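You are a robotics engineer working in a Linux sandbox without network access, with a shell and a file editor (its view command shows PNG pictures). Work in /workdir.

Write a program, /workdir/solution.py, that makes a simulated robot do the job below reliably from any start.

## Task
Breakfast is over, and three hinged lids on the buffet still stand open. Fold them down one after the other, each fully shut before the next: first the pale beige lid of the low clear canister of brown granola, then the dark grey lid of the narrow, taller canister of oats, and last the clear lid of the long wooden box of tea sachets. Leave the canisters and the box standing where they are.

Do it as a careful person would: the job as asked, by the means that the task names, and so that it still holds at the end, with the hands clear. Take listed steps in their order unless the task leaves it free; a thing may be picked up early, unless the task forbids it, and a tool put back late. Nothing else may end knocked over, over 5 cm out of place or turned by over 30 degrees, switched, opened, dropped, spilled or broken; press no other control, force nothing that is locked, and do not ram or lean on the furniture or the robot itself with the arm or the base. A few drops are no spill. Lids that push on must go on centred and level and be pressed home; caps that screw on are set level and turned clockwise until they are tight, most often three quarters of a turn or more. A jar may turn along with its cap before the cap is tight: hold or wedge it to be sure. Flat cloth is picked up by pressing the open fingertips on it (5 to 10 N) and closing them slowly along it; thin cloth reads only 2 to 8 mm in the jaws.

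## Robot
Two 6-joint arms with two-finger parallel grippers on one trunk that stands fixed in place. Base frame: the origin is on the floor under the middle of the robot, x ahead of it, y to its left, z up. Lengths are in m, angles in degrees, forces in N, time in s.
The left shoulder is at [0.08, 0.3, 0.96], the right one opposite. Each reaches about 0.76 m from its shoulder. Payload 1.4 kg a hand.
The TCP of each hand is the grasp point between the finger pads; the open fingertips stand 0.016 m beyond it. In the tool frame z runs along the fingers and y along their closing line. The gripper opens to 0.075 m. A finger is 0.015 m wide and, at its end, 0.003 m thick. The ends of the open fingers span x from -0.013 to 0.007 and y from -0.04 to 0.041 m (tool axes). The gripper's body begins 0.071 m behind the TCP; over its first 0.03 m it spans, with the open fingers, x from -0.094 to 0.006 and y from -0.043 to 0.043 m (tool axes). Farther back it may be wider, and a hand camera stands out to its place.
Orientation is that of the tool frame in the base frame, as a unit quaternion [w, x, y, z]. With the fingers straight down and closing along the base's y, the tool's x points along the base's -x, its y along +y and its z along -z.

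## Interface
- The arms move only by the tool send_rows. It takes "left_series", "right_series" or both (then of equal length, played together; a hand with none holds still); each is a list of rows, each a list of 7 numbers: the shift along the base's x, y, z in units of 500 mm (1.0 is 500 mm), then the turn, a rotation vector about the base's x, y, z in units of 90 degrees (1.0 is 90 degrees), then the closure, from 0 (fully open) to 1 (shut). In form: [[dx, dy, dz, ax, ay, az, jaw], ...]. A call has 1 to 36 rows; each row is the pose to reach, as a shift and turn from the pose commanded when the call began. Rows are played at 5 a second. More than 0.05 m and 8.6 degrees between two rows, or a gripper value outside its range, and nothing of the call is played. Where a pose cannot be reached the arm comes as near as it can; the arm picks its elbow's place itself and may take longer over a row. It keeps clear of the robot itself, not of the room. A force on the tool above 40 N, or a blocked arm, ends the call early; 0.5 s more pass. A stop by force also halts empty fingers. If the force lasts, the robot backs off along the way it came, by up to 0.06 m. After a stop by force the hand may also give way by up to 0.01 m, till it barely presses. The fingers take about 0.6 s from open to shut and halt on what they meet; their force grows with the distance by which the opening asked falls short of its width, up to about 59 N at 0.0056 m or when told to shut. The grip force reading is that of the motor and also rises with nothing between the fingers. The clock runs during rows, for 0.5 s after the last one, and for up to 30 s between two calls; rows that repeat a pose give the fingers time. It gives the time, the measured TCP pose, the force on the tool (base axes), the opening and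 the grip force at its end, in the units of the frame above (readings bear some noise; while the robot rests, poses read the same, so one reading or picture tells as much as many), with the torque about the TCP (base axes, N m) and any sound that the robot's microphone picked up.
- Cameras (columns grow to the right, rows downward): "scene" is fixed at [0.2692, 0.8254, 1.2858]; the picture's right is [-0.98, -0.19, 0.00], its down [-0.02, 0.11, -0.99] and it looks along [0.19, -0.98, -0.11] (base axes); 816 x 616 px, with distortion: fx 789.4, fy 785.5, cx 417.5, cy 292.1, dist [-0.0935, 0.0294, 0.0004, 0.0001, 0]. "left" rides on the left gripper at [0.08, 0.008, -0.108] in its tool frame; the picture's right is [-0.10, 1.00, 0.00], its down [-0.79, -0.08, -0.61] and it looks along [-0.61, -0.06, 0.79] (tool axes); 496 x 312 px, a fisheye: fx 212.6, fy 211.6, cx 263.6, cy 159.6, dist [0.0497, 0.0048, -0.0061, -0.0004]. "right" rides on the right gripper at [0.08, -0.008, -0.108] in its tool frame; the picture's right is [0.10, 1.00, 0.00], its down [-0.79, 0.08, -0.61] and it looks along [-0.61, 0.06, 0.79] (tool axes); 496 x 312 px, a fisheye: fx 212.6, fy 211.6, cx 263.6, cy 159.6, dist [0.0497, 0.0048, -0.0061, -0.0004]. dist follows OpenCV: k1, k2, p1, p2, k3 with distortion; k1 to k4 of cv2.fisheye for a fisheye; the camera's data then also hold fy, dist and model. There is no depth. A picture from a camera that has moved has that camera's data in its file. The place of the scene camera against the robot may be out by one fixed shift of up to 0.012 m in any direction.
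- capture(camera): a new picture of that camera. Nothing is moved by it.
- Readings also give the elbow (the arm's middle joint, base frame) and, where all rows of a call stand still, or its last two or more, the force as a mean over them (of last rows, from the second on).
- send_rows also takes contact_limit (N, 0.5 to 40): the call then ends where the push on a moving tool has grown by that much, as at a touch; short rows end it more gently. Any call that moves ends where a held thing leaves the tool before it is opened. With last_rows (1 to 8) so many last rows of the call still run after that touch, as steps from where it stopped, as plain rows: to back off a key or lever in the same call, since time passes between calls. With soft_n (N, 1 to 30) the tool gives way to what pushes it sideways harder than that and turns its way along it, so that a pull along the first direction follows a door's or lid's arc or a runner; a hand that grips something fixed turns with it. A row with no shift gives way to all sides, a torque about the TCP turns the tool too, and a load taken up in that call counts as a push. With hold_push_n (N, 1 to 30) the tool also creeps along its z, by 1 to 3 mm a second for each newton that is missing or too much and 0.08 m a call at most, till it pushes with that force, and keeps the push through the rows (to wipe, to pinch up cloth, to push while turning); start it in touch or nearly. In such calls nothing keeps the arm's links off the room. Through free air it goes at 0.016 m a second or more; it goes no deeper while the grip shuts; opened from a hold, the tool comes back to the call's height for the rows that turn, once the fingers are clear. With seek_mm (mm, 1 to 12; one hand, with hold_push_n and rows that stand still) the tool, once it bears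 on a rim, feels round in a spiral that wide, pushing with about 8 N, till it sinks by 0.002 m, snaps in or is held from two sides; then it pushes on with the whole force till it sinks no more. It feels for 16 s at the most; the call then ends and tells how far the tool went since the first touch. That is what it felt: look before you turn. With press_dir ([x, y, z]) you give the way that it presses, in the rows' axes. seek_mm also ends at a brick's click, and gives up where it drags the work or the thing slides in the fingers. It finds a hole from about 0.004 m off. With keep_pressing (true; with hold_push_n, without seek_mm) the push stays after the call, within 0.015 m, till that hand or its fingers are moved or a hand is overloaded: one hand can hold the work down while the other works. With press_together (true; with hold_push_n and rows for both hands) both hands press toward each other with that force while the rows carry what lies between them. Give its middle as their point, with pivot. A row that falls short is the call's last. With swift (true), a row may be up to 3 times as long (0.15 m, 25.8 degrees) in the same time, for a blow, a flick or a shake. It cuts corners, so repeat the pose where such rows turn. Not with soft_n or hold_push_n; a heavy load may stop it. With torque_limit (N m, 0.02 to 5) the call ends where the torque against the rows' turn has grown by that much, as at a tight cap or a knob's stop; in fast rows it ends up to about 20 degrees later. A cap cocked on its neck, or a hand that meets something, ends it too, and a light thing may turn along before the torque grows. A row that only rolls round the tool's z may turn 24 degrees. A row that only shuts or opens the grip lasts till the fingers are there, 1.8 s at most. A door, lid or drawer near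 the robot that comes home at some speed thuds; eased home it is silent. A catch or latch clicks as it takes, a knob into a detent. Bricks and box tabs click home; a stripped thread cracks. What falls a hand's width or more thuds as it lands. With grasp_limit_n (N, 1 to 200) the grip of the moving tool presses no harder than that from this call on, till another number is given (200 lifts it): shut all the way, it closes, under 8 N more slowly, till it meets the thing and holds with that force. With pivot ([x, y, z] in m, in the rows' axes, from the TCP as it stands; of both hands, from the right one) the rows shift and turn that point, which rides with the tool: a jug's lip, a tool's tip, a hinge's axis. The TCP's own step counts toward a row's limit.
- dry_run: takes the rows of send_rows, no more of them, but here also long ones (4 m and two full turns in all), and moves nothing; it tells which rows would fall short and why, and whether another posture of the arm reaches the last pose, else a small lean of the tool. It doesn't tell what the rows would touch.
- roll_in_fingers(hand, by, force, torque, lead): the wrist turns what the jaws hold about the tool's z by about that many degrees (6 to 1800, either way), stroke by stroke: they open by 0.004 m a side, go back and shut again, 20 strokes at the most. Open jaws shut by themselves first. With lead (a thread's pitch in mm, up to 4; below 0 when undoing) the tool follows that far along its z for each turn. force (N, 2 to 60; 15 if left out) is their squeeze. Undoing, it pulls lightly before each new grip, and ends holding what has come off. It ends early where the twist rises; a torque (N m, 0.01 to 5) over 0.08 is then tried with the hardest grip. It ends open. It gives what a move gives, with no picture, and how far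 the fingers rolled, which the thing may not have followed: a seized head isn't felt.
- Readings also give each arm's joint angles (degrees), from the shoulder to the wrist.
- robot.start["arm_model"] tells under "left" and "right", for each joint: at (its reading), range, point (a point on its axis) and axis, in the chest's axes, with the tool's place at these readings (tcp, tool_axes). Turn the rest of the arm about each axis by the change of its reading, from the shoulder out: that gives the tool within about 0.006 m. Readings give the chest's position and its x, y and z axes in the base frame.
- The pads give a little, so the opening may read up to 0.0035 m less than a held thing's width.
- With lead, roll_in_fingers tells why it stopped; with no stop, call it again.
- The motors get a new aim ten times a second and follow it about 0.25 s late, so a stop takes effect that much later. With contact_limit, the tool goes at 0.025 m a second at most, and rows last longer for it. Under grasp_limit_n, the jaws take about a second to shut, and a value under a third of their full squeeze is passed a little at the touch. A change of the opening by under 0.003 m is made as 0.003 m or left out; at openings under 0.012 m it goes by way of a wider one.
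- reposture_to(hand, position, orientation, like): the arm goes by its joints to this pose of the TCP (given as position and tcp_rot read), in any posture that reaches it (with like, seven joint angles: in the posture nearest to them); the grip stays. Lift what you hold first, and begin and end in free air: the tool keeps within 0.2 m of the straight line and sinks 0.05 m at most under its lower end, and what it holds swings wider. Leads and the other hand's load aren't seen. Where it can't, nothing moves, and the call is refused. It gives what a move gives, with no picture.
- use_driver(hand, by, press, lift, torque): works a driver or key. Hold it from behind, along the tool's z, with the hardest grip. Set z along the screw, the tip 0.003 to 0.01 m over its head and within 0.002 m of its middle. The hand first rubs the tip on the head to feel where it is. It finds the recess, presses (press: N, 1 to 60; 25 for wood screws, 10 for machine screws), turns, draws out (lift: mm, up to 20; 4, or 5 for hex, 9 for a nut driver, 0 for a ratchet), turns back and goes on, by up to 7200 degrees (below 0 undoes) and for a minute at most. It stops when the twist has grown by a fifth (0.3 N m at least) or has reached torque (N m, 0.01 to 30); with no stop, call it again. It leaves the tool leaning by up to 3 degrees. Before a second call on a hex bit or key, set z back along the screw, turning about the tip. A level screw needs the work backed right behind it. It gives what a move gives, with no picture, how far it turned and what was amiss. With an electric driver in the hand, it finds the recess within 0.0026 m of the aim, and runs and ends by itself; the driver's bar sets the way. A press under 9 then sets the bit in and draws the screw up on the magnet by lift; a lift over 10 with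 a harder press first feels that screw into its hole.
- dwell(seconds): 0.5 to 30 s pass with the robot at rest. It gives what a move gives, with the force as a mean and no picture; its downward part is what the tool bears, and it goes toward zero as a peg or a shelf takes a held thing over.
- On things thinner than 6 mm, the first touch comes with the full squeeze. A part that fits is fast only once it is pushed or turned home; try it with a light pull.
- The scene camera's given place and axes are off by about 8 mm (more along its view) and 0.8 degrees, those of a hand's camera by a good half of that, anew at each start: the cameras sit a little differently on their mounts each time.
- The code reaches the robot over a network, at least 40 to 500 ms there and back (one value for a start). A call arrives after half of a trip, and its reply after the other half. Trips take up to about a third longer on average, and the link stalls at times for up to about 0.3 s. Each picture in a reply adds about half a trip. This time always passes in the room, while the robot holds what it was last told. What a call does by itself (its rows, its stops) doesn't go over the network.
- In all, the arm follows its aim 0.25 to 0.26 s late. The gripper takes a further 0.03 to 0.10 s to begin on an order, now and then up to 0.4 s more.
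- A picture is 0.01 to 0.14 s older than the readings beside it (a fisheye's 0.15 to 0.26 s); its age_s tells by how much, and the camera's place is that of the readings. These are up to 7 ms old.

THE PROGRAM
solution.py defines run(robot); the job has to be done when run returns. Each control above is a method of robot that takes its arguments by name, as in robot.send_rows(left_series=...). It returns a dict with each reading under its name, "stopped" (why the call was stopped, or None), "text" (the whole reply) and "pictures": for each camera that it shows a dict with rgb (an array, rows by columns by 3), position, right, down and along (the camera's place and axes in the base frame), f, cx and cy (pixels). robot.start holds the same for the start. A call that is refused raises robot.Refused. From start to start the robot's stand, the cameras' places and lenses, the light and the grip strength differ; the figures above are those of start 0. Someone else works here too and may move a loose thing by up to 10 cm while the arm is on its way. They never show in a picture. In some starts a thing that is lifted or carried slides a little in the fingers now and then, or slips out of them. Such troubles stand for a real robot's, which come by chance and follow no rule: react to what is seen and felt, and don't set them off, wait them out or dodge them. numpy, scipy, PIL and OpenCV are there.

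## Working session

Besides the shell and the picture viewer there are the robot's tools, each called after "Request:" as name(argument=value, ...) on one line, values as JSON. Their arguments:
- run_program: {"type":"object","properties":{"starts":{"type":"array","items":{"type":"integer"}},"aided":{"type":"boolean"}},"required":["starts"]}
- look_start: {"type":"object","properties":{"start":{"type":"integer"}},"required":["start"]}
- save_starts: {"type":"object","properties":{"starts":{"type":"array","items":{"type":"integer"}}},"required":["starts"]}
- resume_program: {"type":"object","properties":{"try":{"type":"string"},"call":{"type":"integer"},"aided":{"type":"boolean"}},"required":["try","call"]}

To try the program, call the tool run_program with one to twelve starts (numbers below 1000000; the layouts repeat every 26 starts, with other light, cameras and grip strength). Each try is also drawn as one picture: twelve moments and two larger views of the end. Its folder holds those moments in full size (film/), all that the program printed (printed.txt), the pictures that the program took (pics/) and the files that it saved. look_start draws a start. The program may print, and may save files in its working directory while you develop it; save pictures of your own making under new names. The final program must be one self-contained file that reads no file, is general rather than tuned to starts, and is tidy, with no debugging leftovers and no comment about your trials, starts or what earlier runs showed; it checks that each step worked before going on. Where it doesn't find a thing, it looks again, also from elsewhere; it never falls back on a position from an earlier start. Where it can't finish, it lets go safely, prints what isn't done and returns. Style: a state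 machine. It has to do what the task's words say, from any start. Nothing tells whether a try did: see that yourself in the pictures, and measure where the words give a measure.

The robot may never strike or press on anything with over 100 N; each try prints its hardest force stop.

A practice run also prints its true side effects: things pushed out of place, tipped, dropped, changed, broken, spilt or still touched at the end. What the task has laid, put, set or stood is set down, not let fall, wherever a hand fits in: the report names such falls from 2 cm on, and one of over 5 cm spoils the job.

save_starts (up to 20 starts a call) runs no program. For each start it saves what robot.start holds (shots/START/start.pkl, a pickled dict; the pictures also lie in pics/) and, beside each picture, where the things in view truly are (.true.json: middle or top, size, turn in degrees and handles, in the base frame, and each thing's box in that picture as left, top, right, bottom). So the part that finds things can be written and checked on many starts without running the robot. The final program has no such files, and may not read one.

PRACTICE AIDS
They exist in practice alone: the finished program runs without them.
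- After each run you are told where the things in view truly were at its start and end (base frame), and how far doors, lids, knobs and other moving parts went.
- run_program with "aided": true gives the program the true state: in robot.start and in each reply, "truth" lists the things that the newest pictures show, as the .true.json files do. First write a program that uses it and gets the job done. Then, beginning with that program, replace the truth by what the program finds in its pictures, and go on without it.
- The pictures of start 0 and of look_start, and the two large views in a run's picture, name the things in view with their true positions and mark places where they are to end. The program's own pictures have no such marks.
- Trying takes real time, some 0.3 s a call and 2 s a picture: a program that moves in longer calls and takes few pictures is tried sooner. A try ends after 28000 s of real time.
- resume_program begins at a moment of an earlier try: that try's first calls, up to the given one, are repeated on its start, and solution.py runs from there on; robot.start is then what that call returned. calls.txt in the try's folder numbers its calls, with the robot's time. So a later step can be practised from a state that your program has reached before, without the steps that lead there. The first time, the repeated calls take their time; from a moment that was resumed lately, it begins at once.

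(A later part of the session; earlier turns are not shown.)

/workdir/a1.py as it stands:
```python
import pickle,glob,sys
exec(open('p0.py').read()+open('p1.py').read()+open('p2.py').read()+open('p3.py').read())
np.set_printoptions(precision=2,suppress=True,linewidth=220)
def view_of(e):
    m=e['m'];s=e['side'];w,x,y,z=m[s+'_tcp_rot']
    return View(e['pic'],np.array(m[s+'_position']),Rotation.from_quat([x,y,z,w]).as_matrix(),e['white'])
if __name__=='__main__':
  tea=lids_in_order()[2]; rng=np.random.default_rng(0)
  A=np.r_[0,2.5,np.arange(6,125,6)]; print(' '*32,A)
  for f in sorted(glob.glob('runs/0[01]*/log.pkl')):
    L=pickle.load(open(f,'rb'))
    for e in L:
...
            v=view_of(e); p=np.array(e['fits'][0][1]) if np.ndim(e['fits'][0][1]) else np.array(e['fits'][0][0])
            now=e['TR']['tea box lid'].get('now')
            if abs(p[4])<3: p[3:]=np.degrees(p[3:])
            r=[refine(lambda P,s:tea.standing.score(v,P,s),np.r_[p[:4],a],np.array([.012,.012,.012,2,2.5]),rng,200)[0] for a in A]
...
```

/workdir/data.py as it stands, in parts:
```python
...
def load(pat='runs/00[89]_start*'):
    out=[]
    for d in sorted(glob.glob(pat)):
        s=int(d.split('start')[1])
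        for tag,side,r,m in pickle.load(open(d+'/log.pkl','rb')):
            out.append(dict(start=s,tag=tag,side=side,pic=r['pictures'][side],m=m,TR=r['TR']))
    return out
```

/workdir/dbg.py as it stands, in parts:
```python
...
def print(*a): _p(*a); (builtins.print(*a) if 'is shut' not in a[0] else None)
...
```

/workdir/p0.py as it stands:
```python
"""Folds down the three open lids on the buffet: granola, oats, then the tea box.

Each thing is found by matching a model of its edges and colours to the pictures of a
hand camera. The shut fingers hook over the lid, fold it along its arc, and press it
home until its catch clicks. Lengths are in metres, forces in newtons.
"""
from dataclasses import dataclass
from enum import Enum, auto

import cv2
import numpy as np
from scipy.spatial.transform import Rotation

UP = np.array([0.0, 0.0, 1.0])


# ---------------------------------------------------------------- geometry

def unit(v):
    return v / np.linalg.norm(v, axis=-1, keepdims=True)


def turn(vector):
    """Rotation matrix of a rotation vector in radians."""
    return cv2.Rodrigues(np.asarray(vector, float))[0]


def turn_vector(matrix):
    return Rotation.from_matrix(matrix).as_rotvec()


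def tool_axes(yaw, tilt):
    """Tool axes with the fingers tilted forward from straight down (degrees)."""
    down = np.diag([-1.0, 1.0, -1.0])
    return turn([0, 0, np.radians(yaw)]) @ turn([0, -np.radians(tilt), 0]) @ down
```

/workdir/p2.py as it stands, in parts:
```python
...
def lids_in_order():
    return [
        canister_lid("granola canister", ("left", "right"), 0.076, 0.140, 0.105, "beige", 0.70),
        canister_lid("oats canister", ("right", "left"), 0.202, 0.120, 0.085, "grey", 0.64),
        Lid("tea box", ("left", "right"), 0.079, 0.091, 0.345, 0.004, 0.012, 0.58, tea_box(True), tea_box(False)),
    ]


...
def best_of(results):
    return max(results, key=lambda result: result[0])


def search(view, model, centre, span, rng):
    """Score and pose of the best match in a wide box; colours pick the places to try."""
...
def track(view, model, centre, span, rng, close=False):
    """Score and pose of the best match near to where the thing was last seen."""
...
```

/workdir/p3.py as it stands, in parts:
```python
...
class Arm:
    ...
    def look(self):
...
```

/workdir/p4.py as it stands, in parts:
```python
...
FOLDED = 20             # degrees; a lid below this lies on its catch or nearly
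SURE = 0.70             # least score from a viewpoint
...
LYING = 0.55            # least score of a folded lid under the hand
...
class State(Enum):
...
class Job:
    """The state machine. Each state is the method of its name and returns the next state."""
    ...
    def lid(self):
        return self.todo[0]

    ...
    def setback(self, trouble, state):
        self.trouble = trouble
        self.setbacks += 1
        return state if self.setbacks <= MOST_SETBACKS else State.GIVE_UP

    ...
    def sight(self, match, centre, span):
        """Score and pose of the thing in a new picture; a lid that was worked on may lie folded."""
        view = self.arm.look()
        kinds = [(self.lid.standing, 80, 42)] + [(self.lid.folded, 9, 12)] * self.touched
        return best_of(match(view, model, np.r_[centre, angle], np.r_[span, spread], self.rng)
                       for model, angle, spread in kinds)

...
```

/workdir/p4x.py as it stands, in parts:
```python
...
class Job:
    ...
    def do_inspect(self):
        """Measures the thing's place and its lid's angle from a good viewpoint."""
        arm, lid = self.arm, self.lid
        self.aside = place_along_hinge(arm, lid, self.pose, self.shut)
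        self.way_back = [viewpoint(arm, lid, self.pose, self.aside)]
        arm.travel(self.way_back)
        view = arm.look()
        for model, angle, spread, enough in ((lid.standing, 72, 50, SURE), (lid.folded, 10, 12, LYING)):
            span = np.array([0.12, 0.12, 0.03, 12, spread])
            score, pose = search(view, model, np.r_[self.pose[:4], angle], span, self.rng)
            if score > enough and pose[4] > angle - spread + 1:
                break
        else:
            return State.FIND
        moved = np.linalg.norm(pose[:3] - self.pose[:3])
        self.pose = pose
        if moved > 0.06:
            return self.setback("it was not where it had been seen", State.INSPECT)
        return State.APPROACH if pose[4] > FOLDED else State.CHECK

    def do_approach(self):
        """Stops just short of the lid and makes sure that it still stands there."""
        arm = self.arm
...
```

```bash
cd /workdir && cat p4.py && cat dbg.py fault1.py a6.py
```

```text
# ---------------------------------------------------------------- where the hand goes

def lid_axes(pose, angle):
    """Directions from the hinge to the front edge, along the hinge, and out of the upper face."""
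    axes = turn([0, 0, np.radians(pose[3])]) @ turn([0, np.radians(angle), 0])
    return -axes[:, 0], axes[:, 1], axes[:, 2]


def lid_point(lid, pose, angle, out, aside):
    """A point on the lid's upper face with the lid at this angle."""
    front, hinge, normal = lid_axes(pose, angle)
    return pose[:3] + out * front + aside * hinge + lid.top * normal


def ahead(tool):
    """The level direction in which the fingers point."""
    return unit(tool[:, 2] * [1, 1, 0])


def viewpoint(arm, lid, pose, aside):
    """A pose from which the camera looks down on the whole thing, just past the fingers."""
    target = lid_point(lid, pose, 0, 0.045, aside / 2) + UP * (0.45 * lid.length - 0.025)
    yaw = arm.heading(target)

    def looking(distance, dip):
        tool = tool_axes(yaw, 90 - dip - 17)
        return target - distance * tool_axes(yaw, 90 - dip)[:, 2] - tool @ CAMERA, tool

    return arm.first_in_reach(looking(distance, dip) for distance in (0.34, 0.40) for dip in range(34, 10, -2))


def hook_pose(arm, lid, pose, aside, angle, lift=0.0):
    """The fingers lie over the edge of a steep lid, and their tips on the face of a flat one."""
    steep = np.interp(angle, [12, 45], [0, 1])
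    edge = lid_point(lid, pose, angle, lid.length + 0.005 * steep, aside) + UP * lift
    front, _, normal = lid_axes(pose, angle)
    overlap = 0.024 + 0.008 * steep

    def tilted(tilt):
        tool = tool_axes(arm.heading(edge), tilt)
        over = np.clip(0.5 + tool[:, 2] @ normal / 0.3, 0, 1)
        return arm.tip_pose(edge + overlap * (over * tool[:, 2] - (1 - over) * front), tool)

    return arm.first_in_reach(tilted(tilt) for tilt in range(12, 110, 2))


def hover_pose(arm, spot, tool):
    return arm.tip_pose(spot + UP * 0.035 - tool[:, 2] * 0.045, tool)


def push(tool, force):
    """A downward force; its slight slant keeps the fingertips from creeping off the edge."""
    return force * (0.04 * ahead(tool) - UP)


def press_tool(arm, spot):
    """The steepest tool axes that let the hand hover over the spot, feel for it and press it."""
    for tilt in range(16, 80, 2):
        tool = tool_axes(arm.heading(spot), tilt)
        joints = arm.chain.inverse(*arm.tip_pose(spot, tool))
        beyond = arm.tip_pose(spot + ahead(tool) * 0.012 + UP * 0.025, tool)
        if (joints is not None and arm.chain.allows(arm.chain.pressing(joints, push(tool, HARDEST_PRESS)))
                and arm.reaches(beyond) and arm.reaches(hover_pose(arm, spot, tool))):
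            return tool
    raise Setback("it cannot be pressed from here")


def place_along_hinge(arm, lid, pose, neighbours):
    """How far from the middle of a wide lid to work, so that the camera passes its neighbours."""
    def room(aside):
        spot = lid_point(lid, pose, 0, lid.length - lid.inset, aside)
        camera = spot + tool_axes(arm.heading(spot), 55) @ (CAMERA - TIP)
        gaps = [0.07]
        for other, at in neighbours:
            front, hinge, _ = lid_axes(at, 0)
            offset = camera - lid_point(other, at, 0, other.length / 2, 0)
            gaps.append(max(abs(offset @ front) - other.length / 2 - 0.02,
                            abs(offset @ hinge) - other.width / 2, offset[2]))
        return min(gaps) - 0.1 * abs(aside)

    return max(np.linspace(-1, 1, 9) * max(lid.width / 2 - 0.06, 0), key=room)


# ---------------------------------------------------------------- the job

BUFFET_TOP = 0.90       # the search covers 0.06 m more and less
HARDEST_PRESS = 30
MOST_YIELD = 40         # degrees by which the soft joints may give way in all, in a press
FOLDED = 20             # degrees; a lid below this lies on its catch or nearly
SURE = 0.70             # least score from a viewpoint
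STILL_THERE = 0.42      # least score of a part seen from close by
LYING = 0.55            # least score of a folded lid under the hand
MOST_SETBACKS = 8       # for each lid
STATIONS = ((0.28, 0.23, 1.22, -18), (0.28, 0.30, 1.25, -34),
            (0.30, 0.14, 1.25, -6), (0.28, 0.28, 1.22, 10))


class State(Enum):
    RAISE = auto()
    FIND = auto()
    INSPECT = auto()
    APPROACH = auto()
    FOLD = auto()
    CHECK = auto()
    PRESS = auto()
    WITHDRAW = auto()
    RECOVER = auto()
    GIVE_UP = auto()
    DONE = auto()


class Job:
    """The state machine. Each state is the method of its name and returns the next state."""

    def __init__(self, robot):
        self.arms = {side: Arm(robot, side) for side in ("left", "right")}
        self.rng = np.random.default_rng(0)
        self.todo = lids_in_order()
        self.shut = []
        self.trouble = None
        self.begin_lid()

    @property
    def lid(self):
        return self.todo[0]

    def begin_lid(self):
        self.arm = None
        self.pose = None
        self.aside = self.nudge = 0.0
        self.way_back = []
        self.touched = False
        self.looks = self.setbacks = self.full_presses = 0
        for arm in self.arms.values():
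            arm.clicked = False

    def run(self):
        state = State.RAISE
        while state is not State.DONE:
            try:
                state = getattr(self, "do_" + state.name.lower())()
            except Setback as setback:
                state = self.setback(str(setback), State.RECOVER)

    def setback(self, trouble, state):
        self.trouble = trouble
        self.setbacks += 1
        return state if self.setbacks <= MOST_SETBACKS else State.GIVE_UP

    def rest(self):
        """Takes the working hand back to its place above the buffet's edge."""
        if self.arm:
            self.arm.move(self.way_back + [self.arm.station(*STATIONS[0], 52)])
        self.way_back = []

    def spot(self):
        """Where the lid is pressed."""
        return lid_point(self.lid, self.pose, 0, self.lid.length - self.lid.inset + self.nudge, self.aside)

    def sight(self, match, centre, span):
        """Score and pose of the thing in a new picture; a lid that was worked on may lie folded."""
        view = self.arm.look()
        kinds = [(self.lid.standing, 80, 42)] + [(self.lid.folded, 9, 12)] * self.touched
        return best_of(match(view, model, np.r_[centre, angle], np.r_[span, spread], self.rng)
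                       for model, angle, spread in kinds)

    def do_raise(self):
        for arm in self.arms.values():
            way = [arm.station(0.28, 0.30, 1.00, 0, 5), arm.station(0.27, 0.26, 1.10, -12, 27)]
            arm.move([pose for pose in way if pose[0][2] > arm.pose()[0][2]] + [arm.station(*STATIONS[0], 52)])
        return State.FIND

    def do_find(self):
        """Searches the whole buffet, from another station or with the other hand each time."""
        lid = self.lid
        if self.looks >= 3 * len(STATIONS):
            self.trouble = "it was not found"
            return State.GIVE_UP
        lap, index = divmod(self.looks, len(STATIONS))
        self.looks += 1
        arm = self.arms[lid.hands[lap % 2]]
        if arm is not self.arm or self.way_back:
            self.rest()
            self.arm = arm
        hinge = BUFFET_TOP + lid.height
        elevation = np.degrees(np.arctan2(hinge + lid.length + 0.015 - STATIONS[index][2], 0.42))
        arm.move([arm.station(*STATIONS[index], 63 + elevation)])
        score, self.pose = self.sight(search, [0.65, 0, hinge, 0], [0.25, 0.45, 0.06, 20])
        return State.INSPECT if score > lid.sighted else State.FIND

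    def do_inspect(self):
        """Measures the thing's place and its lid's angle from a good viewpoint."""
        arm, lid = self.arm, self.lid
        self.aside = place_along_hinge(arm, lid, self.pose, self.shut)
        try:
            self.way_back = [viewpoint(arm, lid, self.pose, self.aside)]
        except Setback:
            return State.FIND
        arm.move(self.way_back)
        score, pose = self.sight(search, self.pose[:4], [0.12, 0.12, 0.03, 12])
        if score < SURE:
            return State.FIND
        moved = np.linalg.norm(pose[:3] - self.pose[:3])
        self.pose = pose
        if moved > 0.06:
            return self.setback("it was not where it had been seen", State.INSPECT)
        if pose[4] > FOLDED:
            return State.APPROACH
        return State.CHECK if arm.clicked else State.FOLD

    def do_approach(self):
        """Stops just short of the lid and makes sure that it still stands there."""
        arm = self.arm
        tcp, tool = hook_pose(arm, self.lid, self.pose, self.aside, self.pose[4] + 8, 0.04)
        tcp = tcp - 0.09 * ahead(tool)
        arm.move([arm.first_in_reach((tcp, tool @ turn([0, -np.radians(more), 0])) for more in range(0, 40, 2))])
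        view, spans = arm.look(), np.array([[reach, reach, 0.02, 5, 0] for reach in (0.025, 0.11)])
        score, pose = best_of(track(view, self.lid.standing, self.pose, span, self.rng, close=True) for span in spans)
        if score < STILL_THERE or np.linalg.norm(pose[:3] - self.pose[:3]) > 0.035:
            return self.setback("it was not where it had been seen", State.INSPECT)
        self.pose = pose
        return State.FOLD

    def do_fold(self):
        """Hooks the fingers over the lid and leads it down along its arc."""
        arm, angle = self.arm, max(self.pose[4], 45)
        above = hook_pose(arm, self.lid, self.pose, self.aside, angle + 8, 0.04)
        arc = [hook_pose(arm, self.lid, self.pose, self.aside, a) for a in np.linspace(angle + 13, -1, 16)]
        self.touched, arm.clicked = True, False
        arm.move([above])
        arm.move(arc, step=0.01)
        return State.CHECK

    def do_check(self):
        """Hovers over the lid and looks whether it is still open, folded or shut."""
        arm = self.arm
        arm.move([hover_pose(arm, self.spot(), press_tool(arm, self.spot()))])
        score, pose = self.sight(track, self.pose[:4], [0.035, 0.035, 0.025, 8])
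        if score < LYING or pose[4] > FOLDED:
            return self.setback("its lid did not fold down", State.INSPECT)
        self.pose = pose
        flush = self.full_presses >= 3 and pose[4] < 1.2
        return State.WITHDRAW if (arm.clicked and pose[4] < 6) or flush else State.PRESS

    def set_down(self, spot, tool):
        """Lowers the fingertips onto the spot, and once more where they land beside it."""
        arm = self.arm
        shift, clear = np.zeros(3), UP * (0.016 + self.lid.length * np.sin(np.radians(self.pose[4])))
        for _ in range(3):
            arm.move([arm.tip_pose(spot + shift + up, tool) for up in (clear, -UP * 0.004)], step=0.008)
            miss = (spot - arm.tip()) * [1, 1, 0]
            if np.linalg.norm(miss) < 0.004:
                break
            shift, clear = np.clip(shift + miss, -0.012, 0.012), UP * 0.02

    def bears_on_lid(self, force):
        """Whether the fingertips are still on the lid; a load makes them read low and short."""
        drift = self.arm.tip() - self.spot()
        to_edge = self.lid.inset - self.nudge - drift @ lid_axes(self.pose, 0)[0] - 0.45 * drift[2]
        return to_edge > 0 and np.linalg.norm(drift[:2]) < 0.022 and drift[2] > -0.016 - 0.001 * force

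    def do_press(self):
        """Presses harder and harder until the catch clicks, and eases off again."""
        arm, tool = self.arm, press_tool(self.arm, self.spot())
        arm.clicked = slipped = False
        self.set_down(self.spot(), tool)
        touch, joints = arm.aim, arm.joints()
        give = arm.chain.pressing(joints, push(tool, 1)) - joints
        offset = arm.pose()[0] - arm.chain.forward(joints)[0]

        def pressing(newtons):
            tcp, axes = arm.chain.forward(joints + give * newtons)[:2]
            return tcp + offset, axes

        for force in np.arange(4, min(HARDEST_PRESS + 1, MOST_YIELD / np.degrees(np.abs(give).sum())), 2):
            arm.move([pressing(force)], step=0.01)
            slipped = not self.bears_on_lid(force)
            if arm.clicked or slipped:
                break
        else:
            if self.full_presses:    # a stiff catch gets a brief, firmer push on top
                rise = 3 if self.full_presses == 1 else 5
                arm.move([pressing(force + rise * k) for k in (1, 2, 3, 2, 1, 0)], step=0.05)
        arm.move([touch], step=0.02)
        if arm.clicked:
            return State.CHECK
        self.full_presses += not slipped
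        self.nudge = np.clip(self.nudge + (-0.005 if slipped else 0.004), -0.012, self.lid.inset - 0.005)
        return self.setback("the fingers slipped on its lid" if slipped else "its catch did not click", State.CHECK)

    def do_withdraw(self):
        self.rest()
        print(f"The lid of the {self.lid.name} is shut.")
        self.shut.append((self.todo.pop(0), self.pose))
        self.begin_lid()
        return State.FIND if self.todo else State.DONE

    def do_recover(self):
        if self.arm is None:
            return State.RAISE
        self.arm.lift_off()
        if self.way_back:
            return State.INSPECT
        self.rest()
        return State.FIND

    def do_give_up(self):
        for step in (self.arm.lift_off, self.rest) if self.arm else ():
            try:
                step()
            except Setback as setback:
                print(f"While drawing the hand back, {setback}.")
        print(f"Stopped at the {self.lid.name}: {self.trouble}.")
        print("Not shut: " + ", ".join(f"the lid of the {lid.name}" for lid in self.todo) + ".")
        return State.DONE


def run(robot):
    Job(robot).run()


# ======== development instrumentation
import pickle, builtins
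_f = open('out.txt', 'w'); _LOG = []; _TR = {}; _ST = ['']; _SUM = []
def _p(*a): builtins.print(*a, file=_f, flush=True)
def print(*a): _p(*a); (builtins.print(*a) if 'is shut' not in a[0] else None)
np.set_printoptions(precision=3, suppress=True, linewidth=200)
def _lids(r):
    o = []
    for t in r.get('truth') or []:
        _TR[t['name']] = t
        if 'now' in t: o.append(f"{t['name'][:4]}={t['now']}")
    return ' '.join(o)
_send = Arm.send
def _s(self, path):
    try: _send(self, path)
    finally:
        r = self.reading
        _p('   ', self.side[0], 't', r['time_s'], 'cmd', path[-1][0], 'tilt %.0f' % np.degrees(np.arccos(-path[-1][1][2, 2])), 'err', np.round((self.pose()[0] - path[-1][0]) * 1e3), 'tip', self.tip(), 'F', r.get(self.side + '_mean force'), r['stopped'], [l for l in r['text'].split('\n') if 'heard' in l or 'reach' in l], _lids(r))
Arm.send = _s
_look = Arm.look
class _R:
    def __init__(s, r): s.r = r
    def __getattr__(s, k): return getattr(s.r, k)
    def capture(s, **k):
        s.last = s.r.capture(**k); return s.last
def _l(self):
    v = _look(self); r = self.robot.last; _lids(r)
    _LOG.append(dict(tag=_ST[0], side=self.side, pic=r['pictures'][self.side], m={k: x for k, x in self.reading.items() if k != 'pictures'}, TR=dict(_TR), white=self.white, fits=[]))
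    _p('    lean', np.degrees(turn_vector(v.lean)).round(1), 'slack', (self.slack * 1e3).round())
    return v
Arm.look = _l
def _wrapfit(fn):
    def w(view, m, centre, span, rng, **k):
        sc, p = fn(view, m, centre, span, rng, **k); _LOG[-1]['fits'].append((sc, p, centre))
        _p('    ', fn.__name__, '%.2f' % sc, p, 'shift', np.round((p - centre)[:3] * 1e3)); _SUM.append('%.0f' % (sc * 100)); return sc, p
    return w
search = _wrapfit(search); track = _wrapfit(track)
def _wrap(name):
    fn = getattr(Job, name)
    def w(self):
        _ST[0] = (self.lid.name[0] if self.todo else '') + name[3:]; _p(_ST[0]); _SUM.append(name[3:5].upper())
        try: return fn(self)
        except Setback as e: _p('SETBACK', e); _SUM.append('!' + str(e)[:70]); raise
    setattr(Job, name, w)
for _n in [n for n in dir(Job) if n.startswith('do_')]: _wrap(_n)
def run(robot):
    try: Job(_R(robot)).run()
    finally:
        pickle.dump(_LOG, open('log.pkl', 'wb')); _p('SUM', ' '.join(_SUM)); builtins.print(' '.join(_SUM).replace('FI', '\nFI'))
# faults: first fold of each lid misses; second stops at 30 degrees; then a stop during the press
_fold = Job.do_fold; _press = Job.do_press; _N = {}
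def _ff(self):
    k = _N[self.lid.name] = _N.get(self.lid.name, 0) + 1
    if k > 2: return _fold(self)
    self.touched = True; arm = self.arm; angle = max(self.pose[4], 45)
    if k == 1: _SUM.append('(miss)'); return State.CHECK
    _SUM.append('(half)')
    arm.move([hook_pose(arm, self.lid, self.pose, self.aside, angle + 8, 0.04)])
    arm.move([hook_pose(arm, self.lid, self.pose, self.aside, a) for a in np.linspace(angle + 13, 30, 10)], step=0.01)
    raise Setback('injected')
def _fp(self):
    st = _press(self)
    if not _N.get(self.lid.name + 'p'):
        _N[self.lid.name + 'p'] = 1; raise Setback('injected')
    return st
Job.do_fold = _ff; Job.do_press = _fp
from a1 import *
lids={l.name[0]:l for l in lids_in_order()}; rng=np.random.default_rng(0)
for f in sys.argv[1:]:
    L=pickle.load(open('runs/%s/log.pkl'%f,'rb')); known={}; cnt={}
    for e in L:
        k=e['tag'][0]; lid=lids[k]; T=e['TR'][lid.name+' lid']
        if e['tag'][1:]=='approach' and k not in known: known[k]=e['fits'][0][1]; continue
        if k not in known or e['tag'][1:] not in ('inspect','find'): continue
        key=(e['tag'],T['now'],e['side']); cnt[key]=cnt.get(key,0)+1
        if cnt[key]>2: continue
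        v=view_of(e); out=[]
        for m,a,s in ((lid.standing,84,39),(lid.folded,21,24)):
            sc,p=search(v,m,np.r_[known[k][:4],a],np.array([.12,.12,.015,12,s]),rng)
            out.append('%.2f %s a%.0f'%(sc,((p[:3]-T['pivot'])*1e3).round().astype(int),p[4]))
        print(f,e['tag'],e['side'][0],T['now'],' | '.join(out),flush=True)
```

```bash
cd /workdir && ls runs | tail -8 && cat a1.py | head -30 && cat > a7.py <<'EOF'
from a1 import *
lids={l.name[0]:l for l in lids_in_order()}; rng=np.random.default_rng(0)
for f in sys.argv[1:]:
    L=pickle.load(open('runs/%s/log.pkl'%f,'rb')); known={}; cnt={}
    for e in L:
        k=e['tag'][0]; lid=lids[k]; T=e['TR'][lid.name+' lid']
        if e['tag'][1:]=='approach' and k not in known: known[k]=e['fits'][0][1]; continue
        if k not in known or e['tag'][1:] not in ('inspect',): continue
        key=(e['tag'],T['now'],e['side']); cnt[key]=cnt.get(key,0)+1
        if cnt[key]>2: continue
        v=view_of(e); out=[]
        for fn,sp in ((track,[.035,.035,.025,8]),(search,[.12,.12,.015,12])):
          for m,a,s in ((lid.standing,84,39),(lid.folded,21,24)):
            sc,p=fn(v,m,np.r_[known[k][:4],a],np.r_[sp,s],rng)
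            out.append('%.2f %s a%.0f'%(sc,((p[:3]-T['pivot'])*1e3).round().astype(int),p[4]))
        print(f[-6:],e['tag'][0],e['side'][0],T['now'],' | '.join(out),flush=True)
EOF
OMP_NUM_THREADS=1 python a7.py $(ls runs | grep '^017')
```

```text
015_start6
016_start1
016_start15
016_start5
016_start6
017_start11
017_start12
017_start7
import pickle,glob,sys
exec(open('p0.py').read()+open('p1.py').read()+open('p2.py').read()+open('p3.py').read())
np.set_printoptions(precision=2,suppress=True,linewidth=220)
def view_of(e):
    m=e['m'];s=e['side'];w,x,y,z=m[s+'_tcp_rot']
    return View(e['pic'],np.array(m[s+'_position']),Rotation.from_quat([x,y,z,w]).as_matrix(),e['white'])
if __name__=='__main__':
  tea=lids_in_order()[2]; rng=np.random.default_rng(0)
  A=np.r_[0,2.5,np.arange(6,125,6)]; print(' '*32,A)
  for f in sorted(glob.glob('runs/0[01]*/log.pkl')):
    L=pickle.load(open(f,'rb'))
    for e in L:
        if isinstance(e,dict) and e.get('tag') in ('tinspect','tcheck') and e.get('fits'):
            v=view_of(e); p=np.array(e['fits'][0][1]) if np.ndim(e['fits'][0][1]) else np.array(e['fits'][0][0])
            now=e['TR']['tea box lid'].get('now')
            if abs(p[4])<3: p[3:]=np.degrees(p[3:])
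            r=[refine(lambda P,s:tea.standing.score(v,P,s),np.r_[p[:4],a],np.array([.012,.012,.012,2,2.5]),rng,200)[0] for a in A]
            print(f[5:17],e['tag'][1],now,'%.0f'%p[4],(np.array(r)*100).astype(int))
tart11 g l 95.0 1.19 [ 4 -3 -7] a94 | 0.68 [ 12  -5 -20] a3 | 1.19 [ 5 -4 -7] a94 | 0.69 [117 -24  16] a-1
tart11 g l 26.9 0.50 [  9  -2 -18] a45 | 1.00 [ 4 -2 -5] a27 | 0.58 [-42 -11 -16] a49 | 1.00 [ 4 -3 -5] a27
tart11 g l 26.9 0.52 [ 10  -1 -19] a45 | 0.96 [ 7 -4 -9] a31 | 0.58 [-44 -11 -16] a49 | 0.96 [ 7 -4 -9] a31
tart11 g r 26.9 0.53 [ 6 -5 -1] a45 | 1.01 [ 4 -8  5] a26 | 0.55 [ 32  28 -47] a45 | 1.03 [  4 -11   7] a25
tart11 g r -0.0 0.34 [ 1 -4 11] a46 | 0.79 [ 1 -9 10] a-1 | 0.37 [ 0 -6 13] a46 | 0.83 [ -1 -12  13] a-1
tart11 o r 70.0 0.83 [ 9 -9  2] a71 | 0.53 [20 -4 -5] a-3 | 0.84 [ 9 -9  2] a71 | 0.60 [ 43  12 -21] a25
tart11 o r 26.5 0.64 [ 8 -9  4] a78 | 0.77 [  2 -13  10] a25 | 0.65 [ 9 -9  3] a82 | 0.78 [  2 -14  11] a25
tart11 o r 26.5 0.66 [ 4 -4  6] a79 | 0.73 [ 0 -8 12] a24 | 0.67 [ 5 -4  6] a79 | 0.73 [ 0 -8 12] a24
tart11 o l 26.5 0.43 [ 1 -1 -7] a64 | 0.65 [  6  -5 -17] a-3 | 0.45 [ 128 -133  -27] a118 | 0.77 [ 31 -20 -30] a1
tart11 o l -0.0 0.39 [-13  13  14] a99 | 0.82 [-2  2 -2] a-1 | 0.42 [-115   17  -18] a83 | 0.82 [-2  2 -2] a-1
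tart11 t l 65.0 0.94 [ 6 -5 -9] a64 | 0.88 [ 11  -5 -14] a-3 | 0.94 [ 5 -5 -9] a64 | 0.88 [ 11  -5 -15] a-3
tart11 t l 22.3 0.79 [ 10  -6 -13] a110 | 0.91 [ 7 -3 -9] a22 | 0.79 [ 10  -3 -13] a107 | 0.91 [  7  -4 -10] a22
tart11 t l -0.0 0.79 [ 10 -11 -14] a113 | 0.93 [  6  -8 -10] a0 | 0.79 [ 10 -10 -14] a113 | 0.93 [  6  -8 -10] a0
tart12 g l 95.0 1.24 [ 3 14 -1] a96 | 0.70 [ 11  13 -13] a3 | 1.24 [ 2 14  0] a95 | 0.75 [120   7  18] a-1
tart12 g l 25.2 0.60 [-22   8 -17] a45 | 1.04 [ 9  8 -8] a34 | 0.73 [-59   7   7] a45 | 1.05 [ 11   9 -10] a34
tart12 g l 25.2 0.56 [-14   9 -18] a45 | 0.94 [ 2 15  0] a25 | 0.63 [ 30  10 -49] a45 | 0.95 [ 1 15  0] a25
start7 g l 95.0 1.23 [ 5 -1 -7] a95 | 0.65 [ 10  -2 -16] a-3 | 1.24 [ 5  0 -7] a94 | 0.69 [122 -29  16] a-3
start7 g l 28.1 0.57 [  7  -1 -13] a46 | 1.04 [ 4 -1 -6] a28 | 0.54 [-39  -9 -14] a47 | 1.04 [ 4  0 -6] a28
start7 o r 70.0 0.79 [  3 -13  -5] a70 | 0.62 [ 22  -7 -17] a-1 | 0.80 [  3 -14  -5] a70 | 0.74 [ 64  16 -44] a22
start7 o r 25.0 0.57 [  0 -14  -3] a56 | 0.68 [ -3 -17   2] a23 | 0.60 [  2 -16  -4] a82 | 0.69 [ -4 -18   3] a23
start7 o r 25.0 0.63 [  2 -10  -4] a72 | 0.62 [ 6 -7 -6] a25 | 0.63 [  1 -10  -4] a73 | 0.62 [  4 -12  -5] a24
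start7 o l 25.0 0.42 [ 4 -1 -9] a45 | 0.74 [ 22  -5 -22] a-1 | 0.49 [-88  24 -26] a72 | 0.80 [ 34 -19 -28] a-0
start7 o l -0.0 0.36 [ 4 -5 -7] a53 | 0.75 [ 0 11 -2] a-1 | 0.41 [-123   38  -15] a87 | 0.77 [-3 14  0] a-1
start7 o l -0.0 0.35 [ 3 -7 -9] a57 | 0.79 [-1  5 -2] a0 | 0.40 [-153   62    9] a85 | 0.81 [-6 12  1] a-1
start7 t l 65.0 0.95 [  5  -3 -11] a64 | 0.87 [  8  -3 -14] a-3 | 0.95 [  6  -3 -12] a64 | 0.88 [  8  -4 -14] a-3
start7 t l 33.1 0.83 [  6  -5 -11] a45 | 0.92 [  7  -6 -12] a36 | 0.84 [  6  -5 -11] a45 | 0.93 [  7  -7 -13] a36
start7 t l -0.0 0.77 [  7   0 -12] a51 | 0.95 [  6  -3 -11] a0 | 0.78 [ 12  -7 -17] a45 | 0.95 [  7  -3 -11] a0
```

```bash
cd /workdir && cat > a8.py <<'EOF'
from a1 import *
lids={l.name[0]:l for l in lids_in_order()}; rng=np.random.default_rng(0)
for f in sys.argv[1:]:
    L=pickle.load(open('runs/%s/log.pkl'%f,'rb')); row=[]
    for e in L:
        if e['tag'][1:]!='check': continue
        k=e['tag'][0]; lid=lids[k]; T=e['TR'][lid.name+' lid']
        v=view_of(e); c=e['fits'][0][2][:4]; out=[]
        for m,a,s in ((lid.folded,9,12),(lid.folded,21,24)):
            sc,p=track(v,m,np.r_[c,a],np.r_[.035,.035,.025,8,s],rng)
            out.append('%.0f/%.0f'%(sc*100,p[4]))
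        row.append('%s%.0f:'%(k,T['now'])+' '.join(out))
    print(f,' | '.join(row),flush=True)
EOF
export OMP_NUM_THREADS=1; (python a8.py $(ls runs | grep -E '^(012|017)') > f1.txt &  python a8.py $(ls runs | grep -E '^(013|016)') > f2.txt; wait); cat f1.txt f2.txt
```

```text
012_start1 g2:74/4 74/4 | g-0:83/1 83/1 | o2:85/2 85/2 | o-0:82/-1 82/-1 | t3:87/-1 87/-1 | t-0:90/0 90/0
012_start2 g2:82/2 82/3 | g-0:85/-2 85/-2 | o2:84/2 84/2 | o-0:80/0 80/0 | t3:99/3 99/3 | t3:101/3 101/3 | t-0:101/-0 101/-0
012_start21 g3:70/3 70/-3 | g-0:85/-2 85/-3 | o2:87/3 87/3 | o-0:84/-0 84/-0 | t3:102/3 102/3 | t-0:102/-0 102/-0
017_start11 g95:63/4 59/35 | g3:79/4 79/4 | g-0:73/1 73/1 | o70:63/-1 63/-1 | o2:79/14 79/14 | o-0:83/-1 83/-1 | t65:93/-3 93/-3 | t3:101/3 100/3 | t-0:102/-0 102/-0
017_start12 g95:60/4 67/37
017_start7 g95:66/2 66/3 | g-0:81/1 81/1 | o70:60/0 60/1 | o2:60/3 60/2 | o-0:67/-1 67/-1 | t65:87/-3 87/-3 | t2:93/3 93/3 | t-0:93/0 93/0
013_start1 g2:77/5 77/5 | g-0:87/1 87/1 | o2:84/2 84/2 | o-0:83/-1 83/-1 | t3:86/-1 86/-1 | t3:88/3 88/3 | t-0:88/0 88/0
013_start2 g2:80/3 80/3 | g-0:85/-2 85/-2 | o2:82/2 82/2 | o-0:81/0 81/0 | t3:101/3 101/3 | t6:100/7 100/7 | t-0:99/-0 99/-0
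013_start21 g3:75/3 75/3 | g-0:82/1 82/1 | o2:88/3 88/3 | o-0:84/-0 84/-0 | t3:102/2 102/2 | t6:101/6 101/6 | t-0:102/-0 102/-0
013_start4 g3:67/5 67/5 | g-0:73/0 73/0 | o2:82/2 82/2 | o-0:83/-1 83/-1 | t3:85/-1 85/-1 | t2:87/-1 87/-1 | t-0:88/-0 88/-0
013_start5 g2:77/3 77/3 | g-0:84/-2 84/-2 | o10:82/9 82/9 | o-0:79/-0 79/-0 | t2:100/2 100/2 | t3:100/3 100/3 | t-0:98/-0 98/-0
013_start6 g2:72/2 72/2 | g-0:86/-3 86/-3 | o2:91/2 91/2 | o-0:88/-0 88/-0 | t3:101/3 101/3 | t6:100/6 100/6 | t-0:103/-0 103/-0
016_start1 g2:76/5 76/5 | g-0:82/1 82/1 | g-0:82/1 82/1 | g-0:83/1 83/1 | o2:83/2 83/2 | o-0:79/-1 78/-1 | o-0:80/-1 80/-1 | o-0:81/-1 81/-1 | t5:87/5 87/5 | t-0:93/0 93/0 | t-0:90/0 90/0 | t-0:91/0 91/0
016_start15 g2:73/4 73/4 | g-0:86/1 86/1 | g-0:86/1 85/1 | g-0:83/1 83/1 | o2:80/2 80/2 | o-0:81/-1 81/-1 | o-0:81/-1 81/-1 | o-0:81/-1 81/-1 | t3:98/3 98/3 | t-0:100/-0 100/-0 | t-0:100/0 99/0 | t-0:100/0 100/0
016_start5 g2:66/3 66/3 | g-0:79/1 79/1 | g-0:81/-1 81/-1 | g-0:80/-1 80/-2 | o9:78/9 78/9 | o-0:81/-0 81/-0 | o-0:83/-0 83/-0 | o-0:83/0 83/0 | o-0:82/-0 82/-0 | o-0:80/0 80/0 | o-0:80/0 80/0 | t3:98/3 98/3 | t-0:99/-0 99/-0 | t-0:96/-0 96/-0 | t-0:98/-0 98/-0
016_start6 g2:76/2 76/2 | g-0:83/-3 83/-3 | g-0:85/-3 85/-3 | g-0:85/-3 85/-3 | o2:91/2 91/2 | o-0:88/-0 88/-0 | o-0:86/-0 86/-0 | o-0:85/-0 85/-0 | t3:103/3 103/3 | t-0:103/-0 103/-0 | t-0:102/-0 102/-0 | t-0:101/-0 101/-0
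```

```bash
cd /workdir && grep -A8 '^tcheck' runs/017_start11/out.txt | head -12; grep -A8 '^tcheck' runs/017_start7/out.txt | head -8; cp p4.py p4_v2.py && python - <<'EOF'
s=open('p4.py').read()
old=s[s.index("    def sight(self, match"):s.index("    def do_raise")]
new='''    def best_fit(self, view, match, span):
        """Score and pose of the thing around its last place; a lid that was worked on may lie folded."""
        kinds = [(self.lid.standing, 80, 42)] + [(self.lid.folded, 21, 24)] * self.touched
        return best_of(match(view, model, np.r_[self.pose[:4], angle], np.r_[span, spread], self.rng)
                       for model, angle, spread in kinds)

'''
s=s.replace(old,new)
old=s[s.index("        score, self.pose = self.sight(search, [0.65"):s.index("    def do_inspect")]
new='''        centre, span = np.array([[0.65, 0, hinge, 0, 80], [0.25, 0.45, 0.06, 20, 42]])
        score, pose = search(arm.look(), lid.standing, centre, span, self.rng)
        if score > lid.sighted:
            self.pose, self.touched = pose, False
        return State.INSPECT if score > lid.sighted or self.touched else State.FIND

'''
s=s.replace(old,new)
old=s[s.index("        score, pose = self.sight(search, self.pose[:4]"):s.index("    def do_approach")]
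new='''        view = arm.look()
        score, pose = self.best_fit(view, search, FAR)
        near_score, near_pose = self.best_fit(view, track, NEAR) if self.touched else (0, None)
        if near_score > max(LYING, score - 0.15):
            score, pose = near_score, near_pose
        elif score < SURE:
            return State.FIND
        moved = np.linalg.norm(pose[:3] - self.pose[:3])
        self.pose = pose
        if moved > 0.06:
            return self.setback("it was not where it had been seen", State.INSPECT)
        if pose[4] > STEEP and score >= SURE:
            return State.APPROACH
        return State.CHECK if arm.clicked and pose[4] < FOLDED else State.FOLD

'''
s=s.replace(old,new)
s=s.replace("score, pose = self.sight(track, self.pose[:4], [0.035, 0.035, 0.025, 8])","score, pose = self.best_fit(arm.look(), track, NEAR)")
s=s.replace("max(self.pose[4], 45)","max(self.pose[4], STEEP)")
s=s.replace('''FOLDED = 20             # degrees; a lid below this lies on its catch or nearly
''','''FOLDED = 20             # degrees; a lid below this lies on its catch or nearly
STEEP = 45              # degrees; a lid above this stands open
NEAR = (0.035, 0.035, 0.025, 8)     # spans of x, y, z and yaw for a thing that has stayed
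FAR = (0.12, 0.12, 0.03, 12)        # and for one that may have been moved
''')
s=s.replace("LYING = 0.55            # least score of a folded lid under the hand","STAYED = 0.55           # least score of a lid that was worked on, at its known place").replace("LYING","STAYED")
open('p4.py','w').write(s)
EOF
grep -n "sight(" p4.py; cat p0.py p1.py p2.py p3.py p4.py dbg.py fault1.py > solution.py; python -c "import ast;ast.parse(open('solution.py').read())"
```

```text
tcheck
    l t 301.1 cmd [0.607 0.239 1.052] tilt 44 err [-1. -0.  3.] tip [0.611 0.238 1.044] F [-6.39, 0.87, -3.2] None [] gran=-0.0 oats=-0.0 tea =65.0
    lean [-0.2 -2.4  0. ] slack [ 1. -0.  6.]
     track 0.96 [ 0.72   0.115  0.967 -2.479 66.331] shift [ 0. -6. -3.]
     track 0.93 [ 0.72   0.115  0.966 -2.138 -3.   ] shift [ 0. -5. -4.]
tinspect
    l t 306.0 cmd [0.522 0.208 1.141] tilt 41 err [ 4. -1. -7.] tip [0.532 0.206 1.123] F [-0.29, 0.54, -1.92] None [] gran=-0.0 oats=-0.0 tea =65.0
    lean [-0.4 -2.6  0. ] slack [ 2. -0.  6.]
     search 0.94 [ 0.716  0.119  0.971 -2.338 63.514] shift [-4. -2.  1.]
--
tcheck
    l t 345.9 cmd [0.607 0.24  1.05 ] tilt 44 err [1. 0. 1.] tip [0.615 0.239 1.041] F [8.22, -0.88, 3.22] None [] gran=-0.0 oats=-0.0 tea =2.6
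tcheck
    l t 211.4 cmd [0.645 0.193 1.051] tilt 54 err [-5.  4. 13.] tip [0.649 0.197 1.051] F [-8.63, 2.11, -4.1] None [] gran=-0.0 oats=-0.0 tea =65.0
    lean [-2.3 -0.2  0. ] slack [ 0. -0.  2.]
     track 0.92 [ 0.772  0.07   0.967 -1.553 64.905] shift [-0. -7. -6.]
     track 0.87 [ 0.778  0.065  0.963 -1.493 -3.   ] shift [  6. -12. -10.]
tinspect
    l t 215.5 cmd [0.558 0.174 1.127] tilt 47 err [-1.  3.  7.] tip [0.564 0.175 1.12 ] F [0.27, 0.38, -0.84] None [] gran=-0.0 oats=-0.0 tea =65.0
    lean [-2.3 -0.2  0. ] slack [ 0. -1.  2.]
```

Request:
run_program(starts=[12,11,7], aided=true)

```text
start 12: the program ran to its end; ended at 247 s after 108 calls; force stops 0; side effects: none; picture: runs/018_start12/film.png
truly, at the start (base frame, m): granola canister lid middle [0.545, 0.18, 1.051], turned to 95.0 degrees (shut 0.0, open 150.0); oats canister lid middle [0.575, 0.04, 1.165], turned to 70.0 degrees (shut 0.0, open 150.0); tea box lid middle [0.692, 0.175, 1.022], turned to 65.0 degrees (shut 0.0, open 100.0); granola canister middle [0.46, 0.18, 0.938], turned -90.0 degrees; cheese slice middle [0.397, -0.493, 0.915], turned -38.0 degrees; cheese slice middle [0.399, -0.491, 0.924], turned 40.0 degrees; cheese slice middle [0.41, -0.496, 0.912], turned -64.0 degrees; cheese slice middle [0.411, -0.5, 0.921], turned 14.0 degrees; cheese slice middle [0.399, -0.511, 0.927], turned 66.0 degrees; cheese slice middle [0.401, -0.513, 0.918], turned -12.0 degrees; cheese slice middle [0.403, -0.513, 0.909], turned -90.0 degrees; cheese platter middle [0.458, -0.496, 0.908], turned -90.0 degrees; serving board middle [0.553, -0.259, 0.92], turned -90.0 degrees; cream cheese tub middle [0.518, -0.436, 0.943], turned -75.0 degrees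; napkin wad middle [0.434, -0.094, 0.983], turned -90.0 degrees; pineapple slice middle [0.514, 0.446, 0.932], turned 95.0 degrees
truly, at the end (base frame, m): granola canister lid middle [0.458, 0.18, 0.981], turned to -0.0 degrees (shut 0.0, open 150.0); oats canister lid middle [0.528, 0.04, 1.107], turned to -0.0 degrees (shut 0.0, open 150.0); tea box lid middle [0.664, 0.175, 0.98], turned to -0.0 degrees (shut 0.0, open 100.0); napkin wad middle [0.434, -0.094, 0.983], turned -90.0 degrees; napkin wad middle [0.434, -0.077, 0.98], turned -90.0 degrees; napkin wad middle [0.434, -0.059, 0.977], turned -90.0 degrees; napkin wad middle [0.434, -0.042, 0.974], turned -90.0 degrees; napkin holder middle [0.434, -0.068, 0.97], turned -90.0 degrees; granola canister middle [0.46, 0.18, 0.938], turned -90.0 degrees; cream cheese tub lid middle [0.518, -0.436, 0.981], turned -75.0 degrees; serving board middle [0.553, -0.259, 0.92], turned -90.0 degrees; oats canister middle [0.53, 0.04, 1.001], turned -90.0 degrees; cheese slice middle [0.399, -0.491, 0.924], turned 40.0 degrees; cheese slice middle [0.397, -0.493, 0.915], turned -38.0 degrees; cheese slice middle [0.411, -0.5, 0.921], turned 14.0 degrees; cheese slice middle [0.399, -0.511, 0.927], turned 66.0 degrees
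truly, parts that move: granola canister lid turns from 0 (shut) to 150 (open) degrees: 95 at the start, 0 to 95 on the way, -0 at the end; oats canister lid turns from 0 (shut) to 150 (open) degrees: 70 at the start, -0 to 70 on the way, -0 at the end; tea box lid turns from 0 (shut) to 100 (open) degrees: 65 at the start, -0 to 65 on the way, -0 at the end
RA 
FI 119 IN 122 AP 76 76 (miss) CH 81 64 IN 123 73 123 62 AP 76 76 (half) RE IN 70 101 59 100 FO CH 36 72 PR RE IN 57 105 48 105 CH 35 79 WI 
FI 79 IN 80 AP 67 67 (miss) CH 85 67 IN 83 72 82 65 AP 76 76 (half) RE IN 64 73 64 61 FO CH 37 88 PR RE IN 44 85 40 85 CH 31 86 WI 
FI 65 IN 92 AP 67 67 (miss) CH 97 94 IN 93 88 93 88 AP 68 68 (half) RE IN 76 86 76 86 FO CH 85 99 PR RE IN 76 89 74 89 CH 76 96 WI

start 11: the program ran to its end; ended at 265 s after 108 calls; force stops 0; side effects: none; picture: runs/018_start11/film.png
truly, at the start (base frame, m): granola canister lid middle [0.545, 0.13, 1.051], turned to 95.0 degrees (shut 0.0, open 150.0); oats canister lid middle [0.575, -0.01, 1.165], turned to 70.0 degrees (shut 0.0, open 150.0); tea box lid middle [0.692, 0.125, 1.022], turned to 65.0 degrees (shut 0.0, open 100.0); napkin wad middle [0.434, -0.144, 0.983], turned -90.0 degrees; napkin holder middle [0.434, -0.118, 0.97], turned -90.0 degrees; granola canister middle [0.46, 0.13, 0.938], turned -90.0 degrees; napkin wad middle [0.434, -0.127, 0.98], turned -90.0 degrees; pineapple slice middle [0.509, 0.406, 0.913], turned -93.0 degrees; pineapple slice middle [0.514, 0.396, 0.932], turned 95.0 degrees; napkin wad middle [0.434, -0.109, 0.977], turned -90.0 degrees; serving board middle [0.553, -0.309, 0.92], turned -90.0 degrees; napkin wad middle [0.434, -0.092, 0.974], turned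 -90.0 degrees; cheese slice middle [0.399, -0.541, 0.924], turned 40.0 degrees; cheese slice middle [0.397, -0.543, 0.915], turned -38.0 degrees; cheese slice middle [0.41, -0.546, 0.912], turned -64.0 degrees; cheese slice middle [0.411, -0.55, 0.921], turned 14.0 degrees
truly, at the end (base frame, m): granola canister lid middle [0.458, 0.13, 0.981], turned to -0.0 degrees (shut 0.0, open 150.0); oats canister lid middle [0.528, -0.01, 1.107], turned to 0.0 degrees (shut 0.0, open 150.0); tea box lid middle [0.664, 0.125, 0.98], turned to -0.0 degrees (shut 0.0, open 100.0); napkin wad middle [0.434, -0.144, 0.983], turned -90.0 degrees; napkin wad middle [0.434, -0.127, 0.98], turned -90.0 degrees; napkin wad middle [0.434, -0.109, 0.977], turned -90.0 degrees; napkin wad middle [0.434, -0.092, 0.974], turned -90.0 degrees; napkin holder middle [0.434, -0.118, 0.97], turned -90.0 degrees; granola canister middle [0.46, 0.13, 0.938], turned -90.0 degrees; oats canister middle [0.53, -0.01, 1.001], turned -90.0 degrees; serving board middle [0.553, -0.309, 0.92], turned -90.0 degrees; sugar sachet middle [0.579, -0.099, 0.972], turned -89.0 degrees; sugar sachet middle [0.579, -0.099, 0.967], turned -90.0 degrees; sugar sachet middle [0.579, -0.099, 0.962], turned -89.0 degrees; sugar sachet middle [0.579, -0.099, 0.957], turned -89.0 degrees; pineapple slice middle [0.514, 0.396, 0.932], turned 95.0 degrees
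truly, parts that move: granola canister lid turns from 0 (shut) to 150 (open) degrees: 95 at the start, -0 to 95 on the way, -0 at the end; oats canister lid turns from 0 (shut) to 150 (open) degrees: 70 at the start, 0 to 70 on the way, 0 at the end; tea box lid turns from 0 (shut) to 100 (open) degrees: 65 at the start, -0 to 65 on the way, -0 at the end
RA 
FI 120 IN 122 AP 75 75 (miss) CH 89 64 IN 118 67 118 62 AP 75 75 (half) RE IN 70 95 70 95 FO CH 42 82 PR RE IN 44 91 38 91 CH 42 87 WI 
FI 91 IN 84 AP 69 68 (miss) CH 80 65 IN 86 66 84 60 AP 70 70 (half) RE IN 58 74 57 60 FO CH 37 82 PR RE IN 40 79 39 78 CH 30 81 WI 
FI 69 IN 95 AP 67 67 (miss) CH 96 93 IN 94 90 94 90 AP 66 66 (half) RE IN 84 91 84 91 FO CH 86 100 PR RE IN 78 91 77 91 CH 81 99 WI

start 7: the program ran to its end; ended at 221 s after 92 calls; force stops 0; side effects: none; picture: runs/018_start7/film.png
truly, at the start (base frame, m): granola canister lid middle [0.595, 0.08, 1.051], turned to 95.0 degrees (shut 0.0, open 150.0); oats canister lid middle [0.625, -0.06, 1.165], turned to 70.0 degrees (shut 0.0, open 150.0); tea box lid middle [0.742, 0.075, 1.022], turned to 65.0 degrees (shut 0.0, open 100.0); napkin wad middle [0.484, -0.194, 0.983], turned -90.0 degrees; napkin holder middle [0.484, -0.168, 0.97], turned -90.0 degrees; napkin wad middle [0.484, -0.177, 0.98], turned -90.0 degrees; napkin wad middle [0.484, -0.159, 0.977], turned -90.0 degrees; napkin wad middle [0.484, -0.142, 0.974], turned -90.0 degrees; pineapple slice middle [0.559, 0.356, 0.913], turned -93.0 degrees; pineapple slice middle [0.564, 0.346, 0.932], turned 95.0 degrees; pineapple slice middle [0.553, 0.446, 0.951], turned -89.0 degrees; pineapple slice middle [0.555, 0.457, 0.913], turned -88.0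 degrees; granola canister middle [0.51, 0.08, 0.938], turned -90.0 degrees; pineapple slice middle [0.56, 0.458, 0.932], turned -85.0 degrees; serving board middle [0.603, -0.359, 0.92], turned -90.0 degrees; pineapple slice middle [0.613, 0.345, 0.913], turned -92.0 degrees
truly, at the end (base frame, m): granola canister lid middle [0.508, 0.08, 0.981], turned to -0.0 degrees (shut 0.0, open 150.0); oats canister lid middle [0.578, -0.06, 1.107], turned to -0.0 degrees (shut 0.0, open 150.0); tea box lid middle [0.714, 0.075, 0.98], turned to -0.0 degrees (shut 0.0, open 100.0); napkin wad middle [0.484, -0.194, 0.983], turned -90.0 degrees; napkin wad middle [0.484, -0.177, 0.98], turned -90.0 degrees; napkin wad middle [0.484, -0.159, 0.977], turned -90.0 degrees; napkin wad middle [0.484, -0.142, 0.974], turned -90.0 degrees; napkin holder middle [0.484, -0.168, 0.97], turned -90.0 degrees; granola canister middle [0.51, 0.08, 0.938], turned -90.0 degrees; oats canister middle [0.58, -0.06, 1.001], turned -90.0 degrees; pineapple slice middle [0.564, 0.346, 0.932], turned 95.0 degrees; sugar sachet middle [0.629, -0.149, 0.972], turned -89.0 degrees; sugar sachet middle [0.629, -0.149, 0.967], turned -90.0 degrees; pineapple slice middle [0.559, 0.356, 0.913], turned -93.0 degrees
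truly, parts that move: granola canister lid turns from 0 (shut) to 150 (open) degrees: 95 at the start, -0 to 95 on the way, -0 at the end; oats canister lid turns from 0 (shut) to 150 (open) degrees: 70 at the start, -0 to 70 on the way, -0 at the end; tea box lid turns from 0 (shut) to 100 (open) degrees: 65 at the start, -0 to 65 on the way, -0 at the end
RA 
FI 144 IN 128 AP 88 88 (miss) CH 98 69 IN 128 70 128 65 AP 88 88 (half) RE IN 80 106 80 106 FO CH 32 79 WI 
FI 90 IN 87 AP 67 67 (miss) CH 80 60 IN 83 75 83 64 AP 66 65 (half) RE IN 59 68 59 66 FO CH 28 80 PR RE IN 47 80 28 79 CH 28 84 WI 
FI 66 IN 98 AP 68 68 (miss) CH 92 87 IN 96 90 95 89 AP 67 69 (half) RE IN 81 88 81 87 FO CH 81 93 PR RE IN 79 96 79 96 CH 74 93 WI
```

```bash
cd /workdir && cat > a9.py <<'EOF'
import pickle,glob,numpy as np
for k,n in (('g','granola canister'),('o','oats canister'),('t','tea box')):
    fo,st=[],[]
    for f in sorted(glob.glob('runs/01[2-8]*/log.pkl')):
        for e in pickle.load(open(f,'rb')):
            if e['tag']==k+'check' and len(e['fits'])==2:
                now=e['TR'][n+' lid']['now']; (st if now>45 else fo).append(round(100*(e['fits'][1][0]-e['fits'][0][0])))
    print(k,'folded',sorted(fo)[:10],len(fo),'standing',sorted(st))
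EOF
python a9.py
cat > fault2.py <<'EOF'
# faults: the belief is shifted after the first inspection of each lid, as if the thing had been moved
_insp = Job.do_inspect; _N = {}
def _fi(self):
    st = _insp(self)
    if st is State.APPROACH and not _N.get(self.lid.name):
        _N[self.lid.name] = 1
        g = np.random.default_rng(int(abs(self.pose[0]) * 1e7))
        a, r = g.uniform(0, 2 * np.pi), g.uniform(0.03, 0.10)
        d = r * np.array([np.cos(a), np.sin(a)]); d[0] = min(d[0], 0.04)
        self.pose = self.pose + np.r_[d, 0, 0, 0]; _SUM.append('(%.0f,%.0f)' % tuple(d * 1e3))
    return st
Job.do_inspect = _fi
EOF
cat p0.py p1.py p2.py p3.py p4.py dbg.py fault2.py > solution.py
```

```text
g folded [30, 36, 37, 37, 37, 37, 38, 39, 40, 40] 46 standing [-29, -26, -24, -22, -17, -11]
o folded [10, 34, 35, 37, 39, 46, 51, 51, 51, 51] 51 standing [-19, -17, -17, -15, -15]
t folded [8, 8, 10, 10, 10, 10, 12, 12, 12, 12] 55 standing [-6, -5, -3, -2, -2]
```

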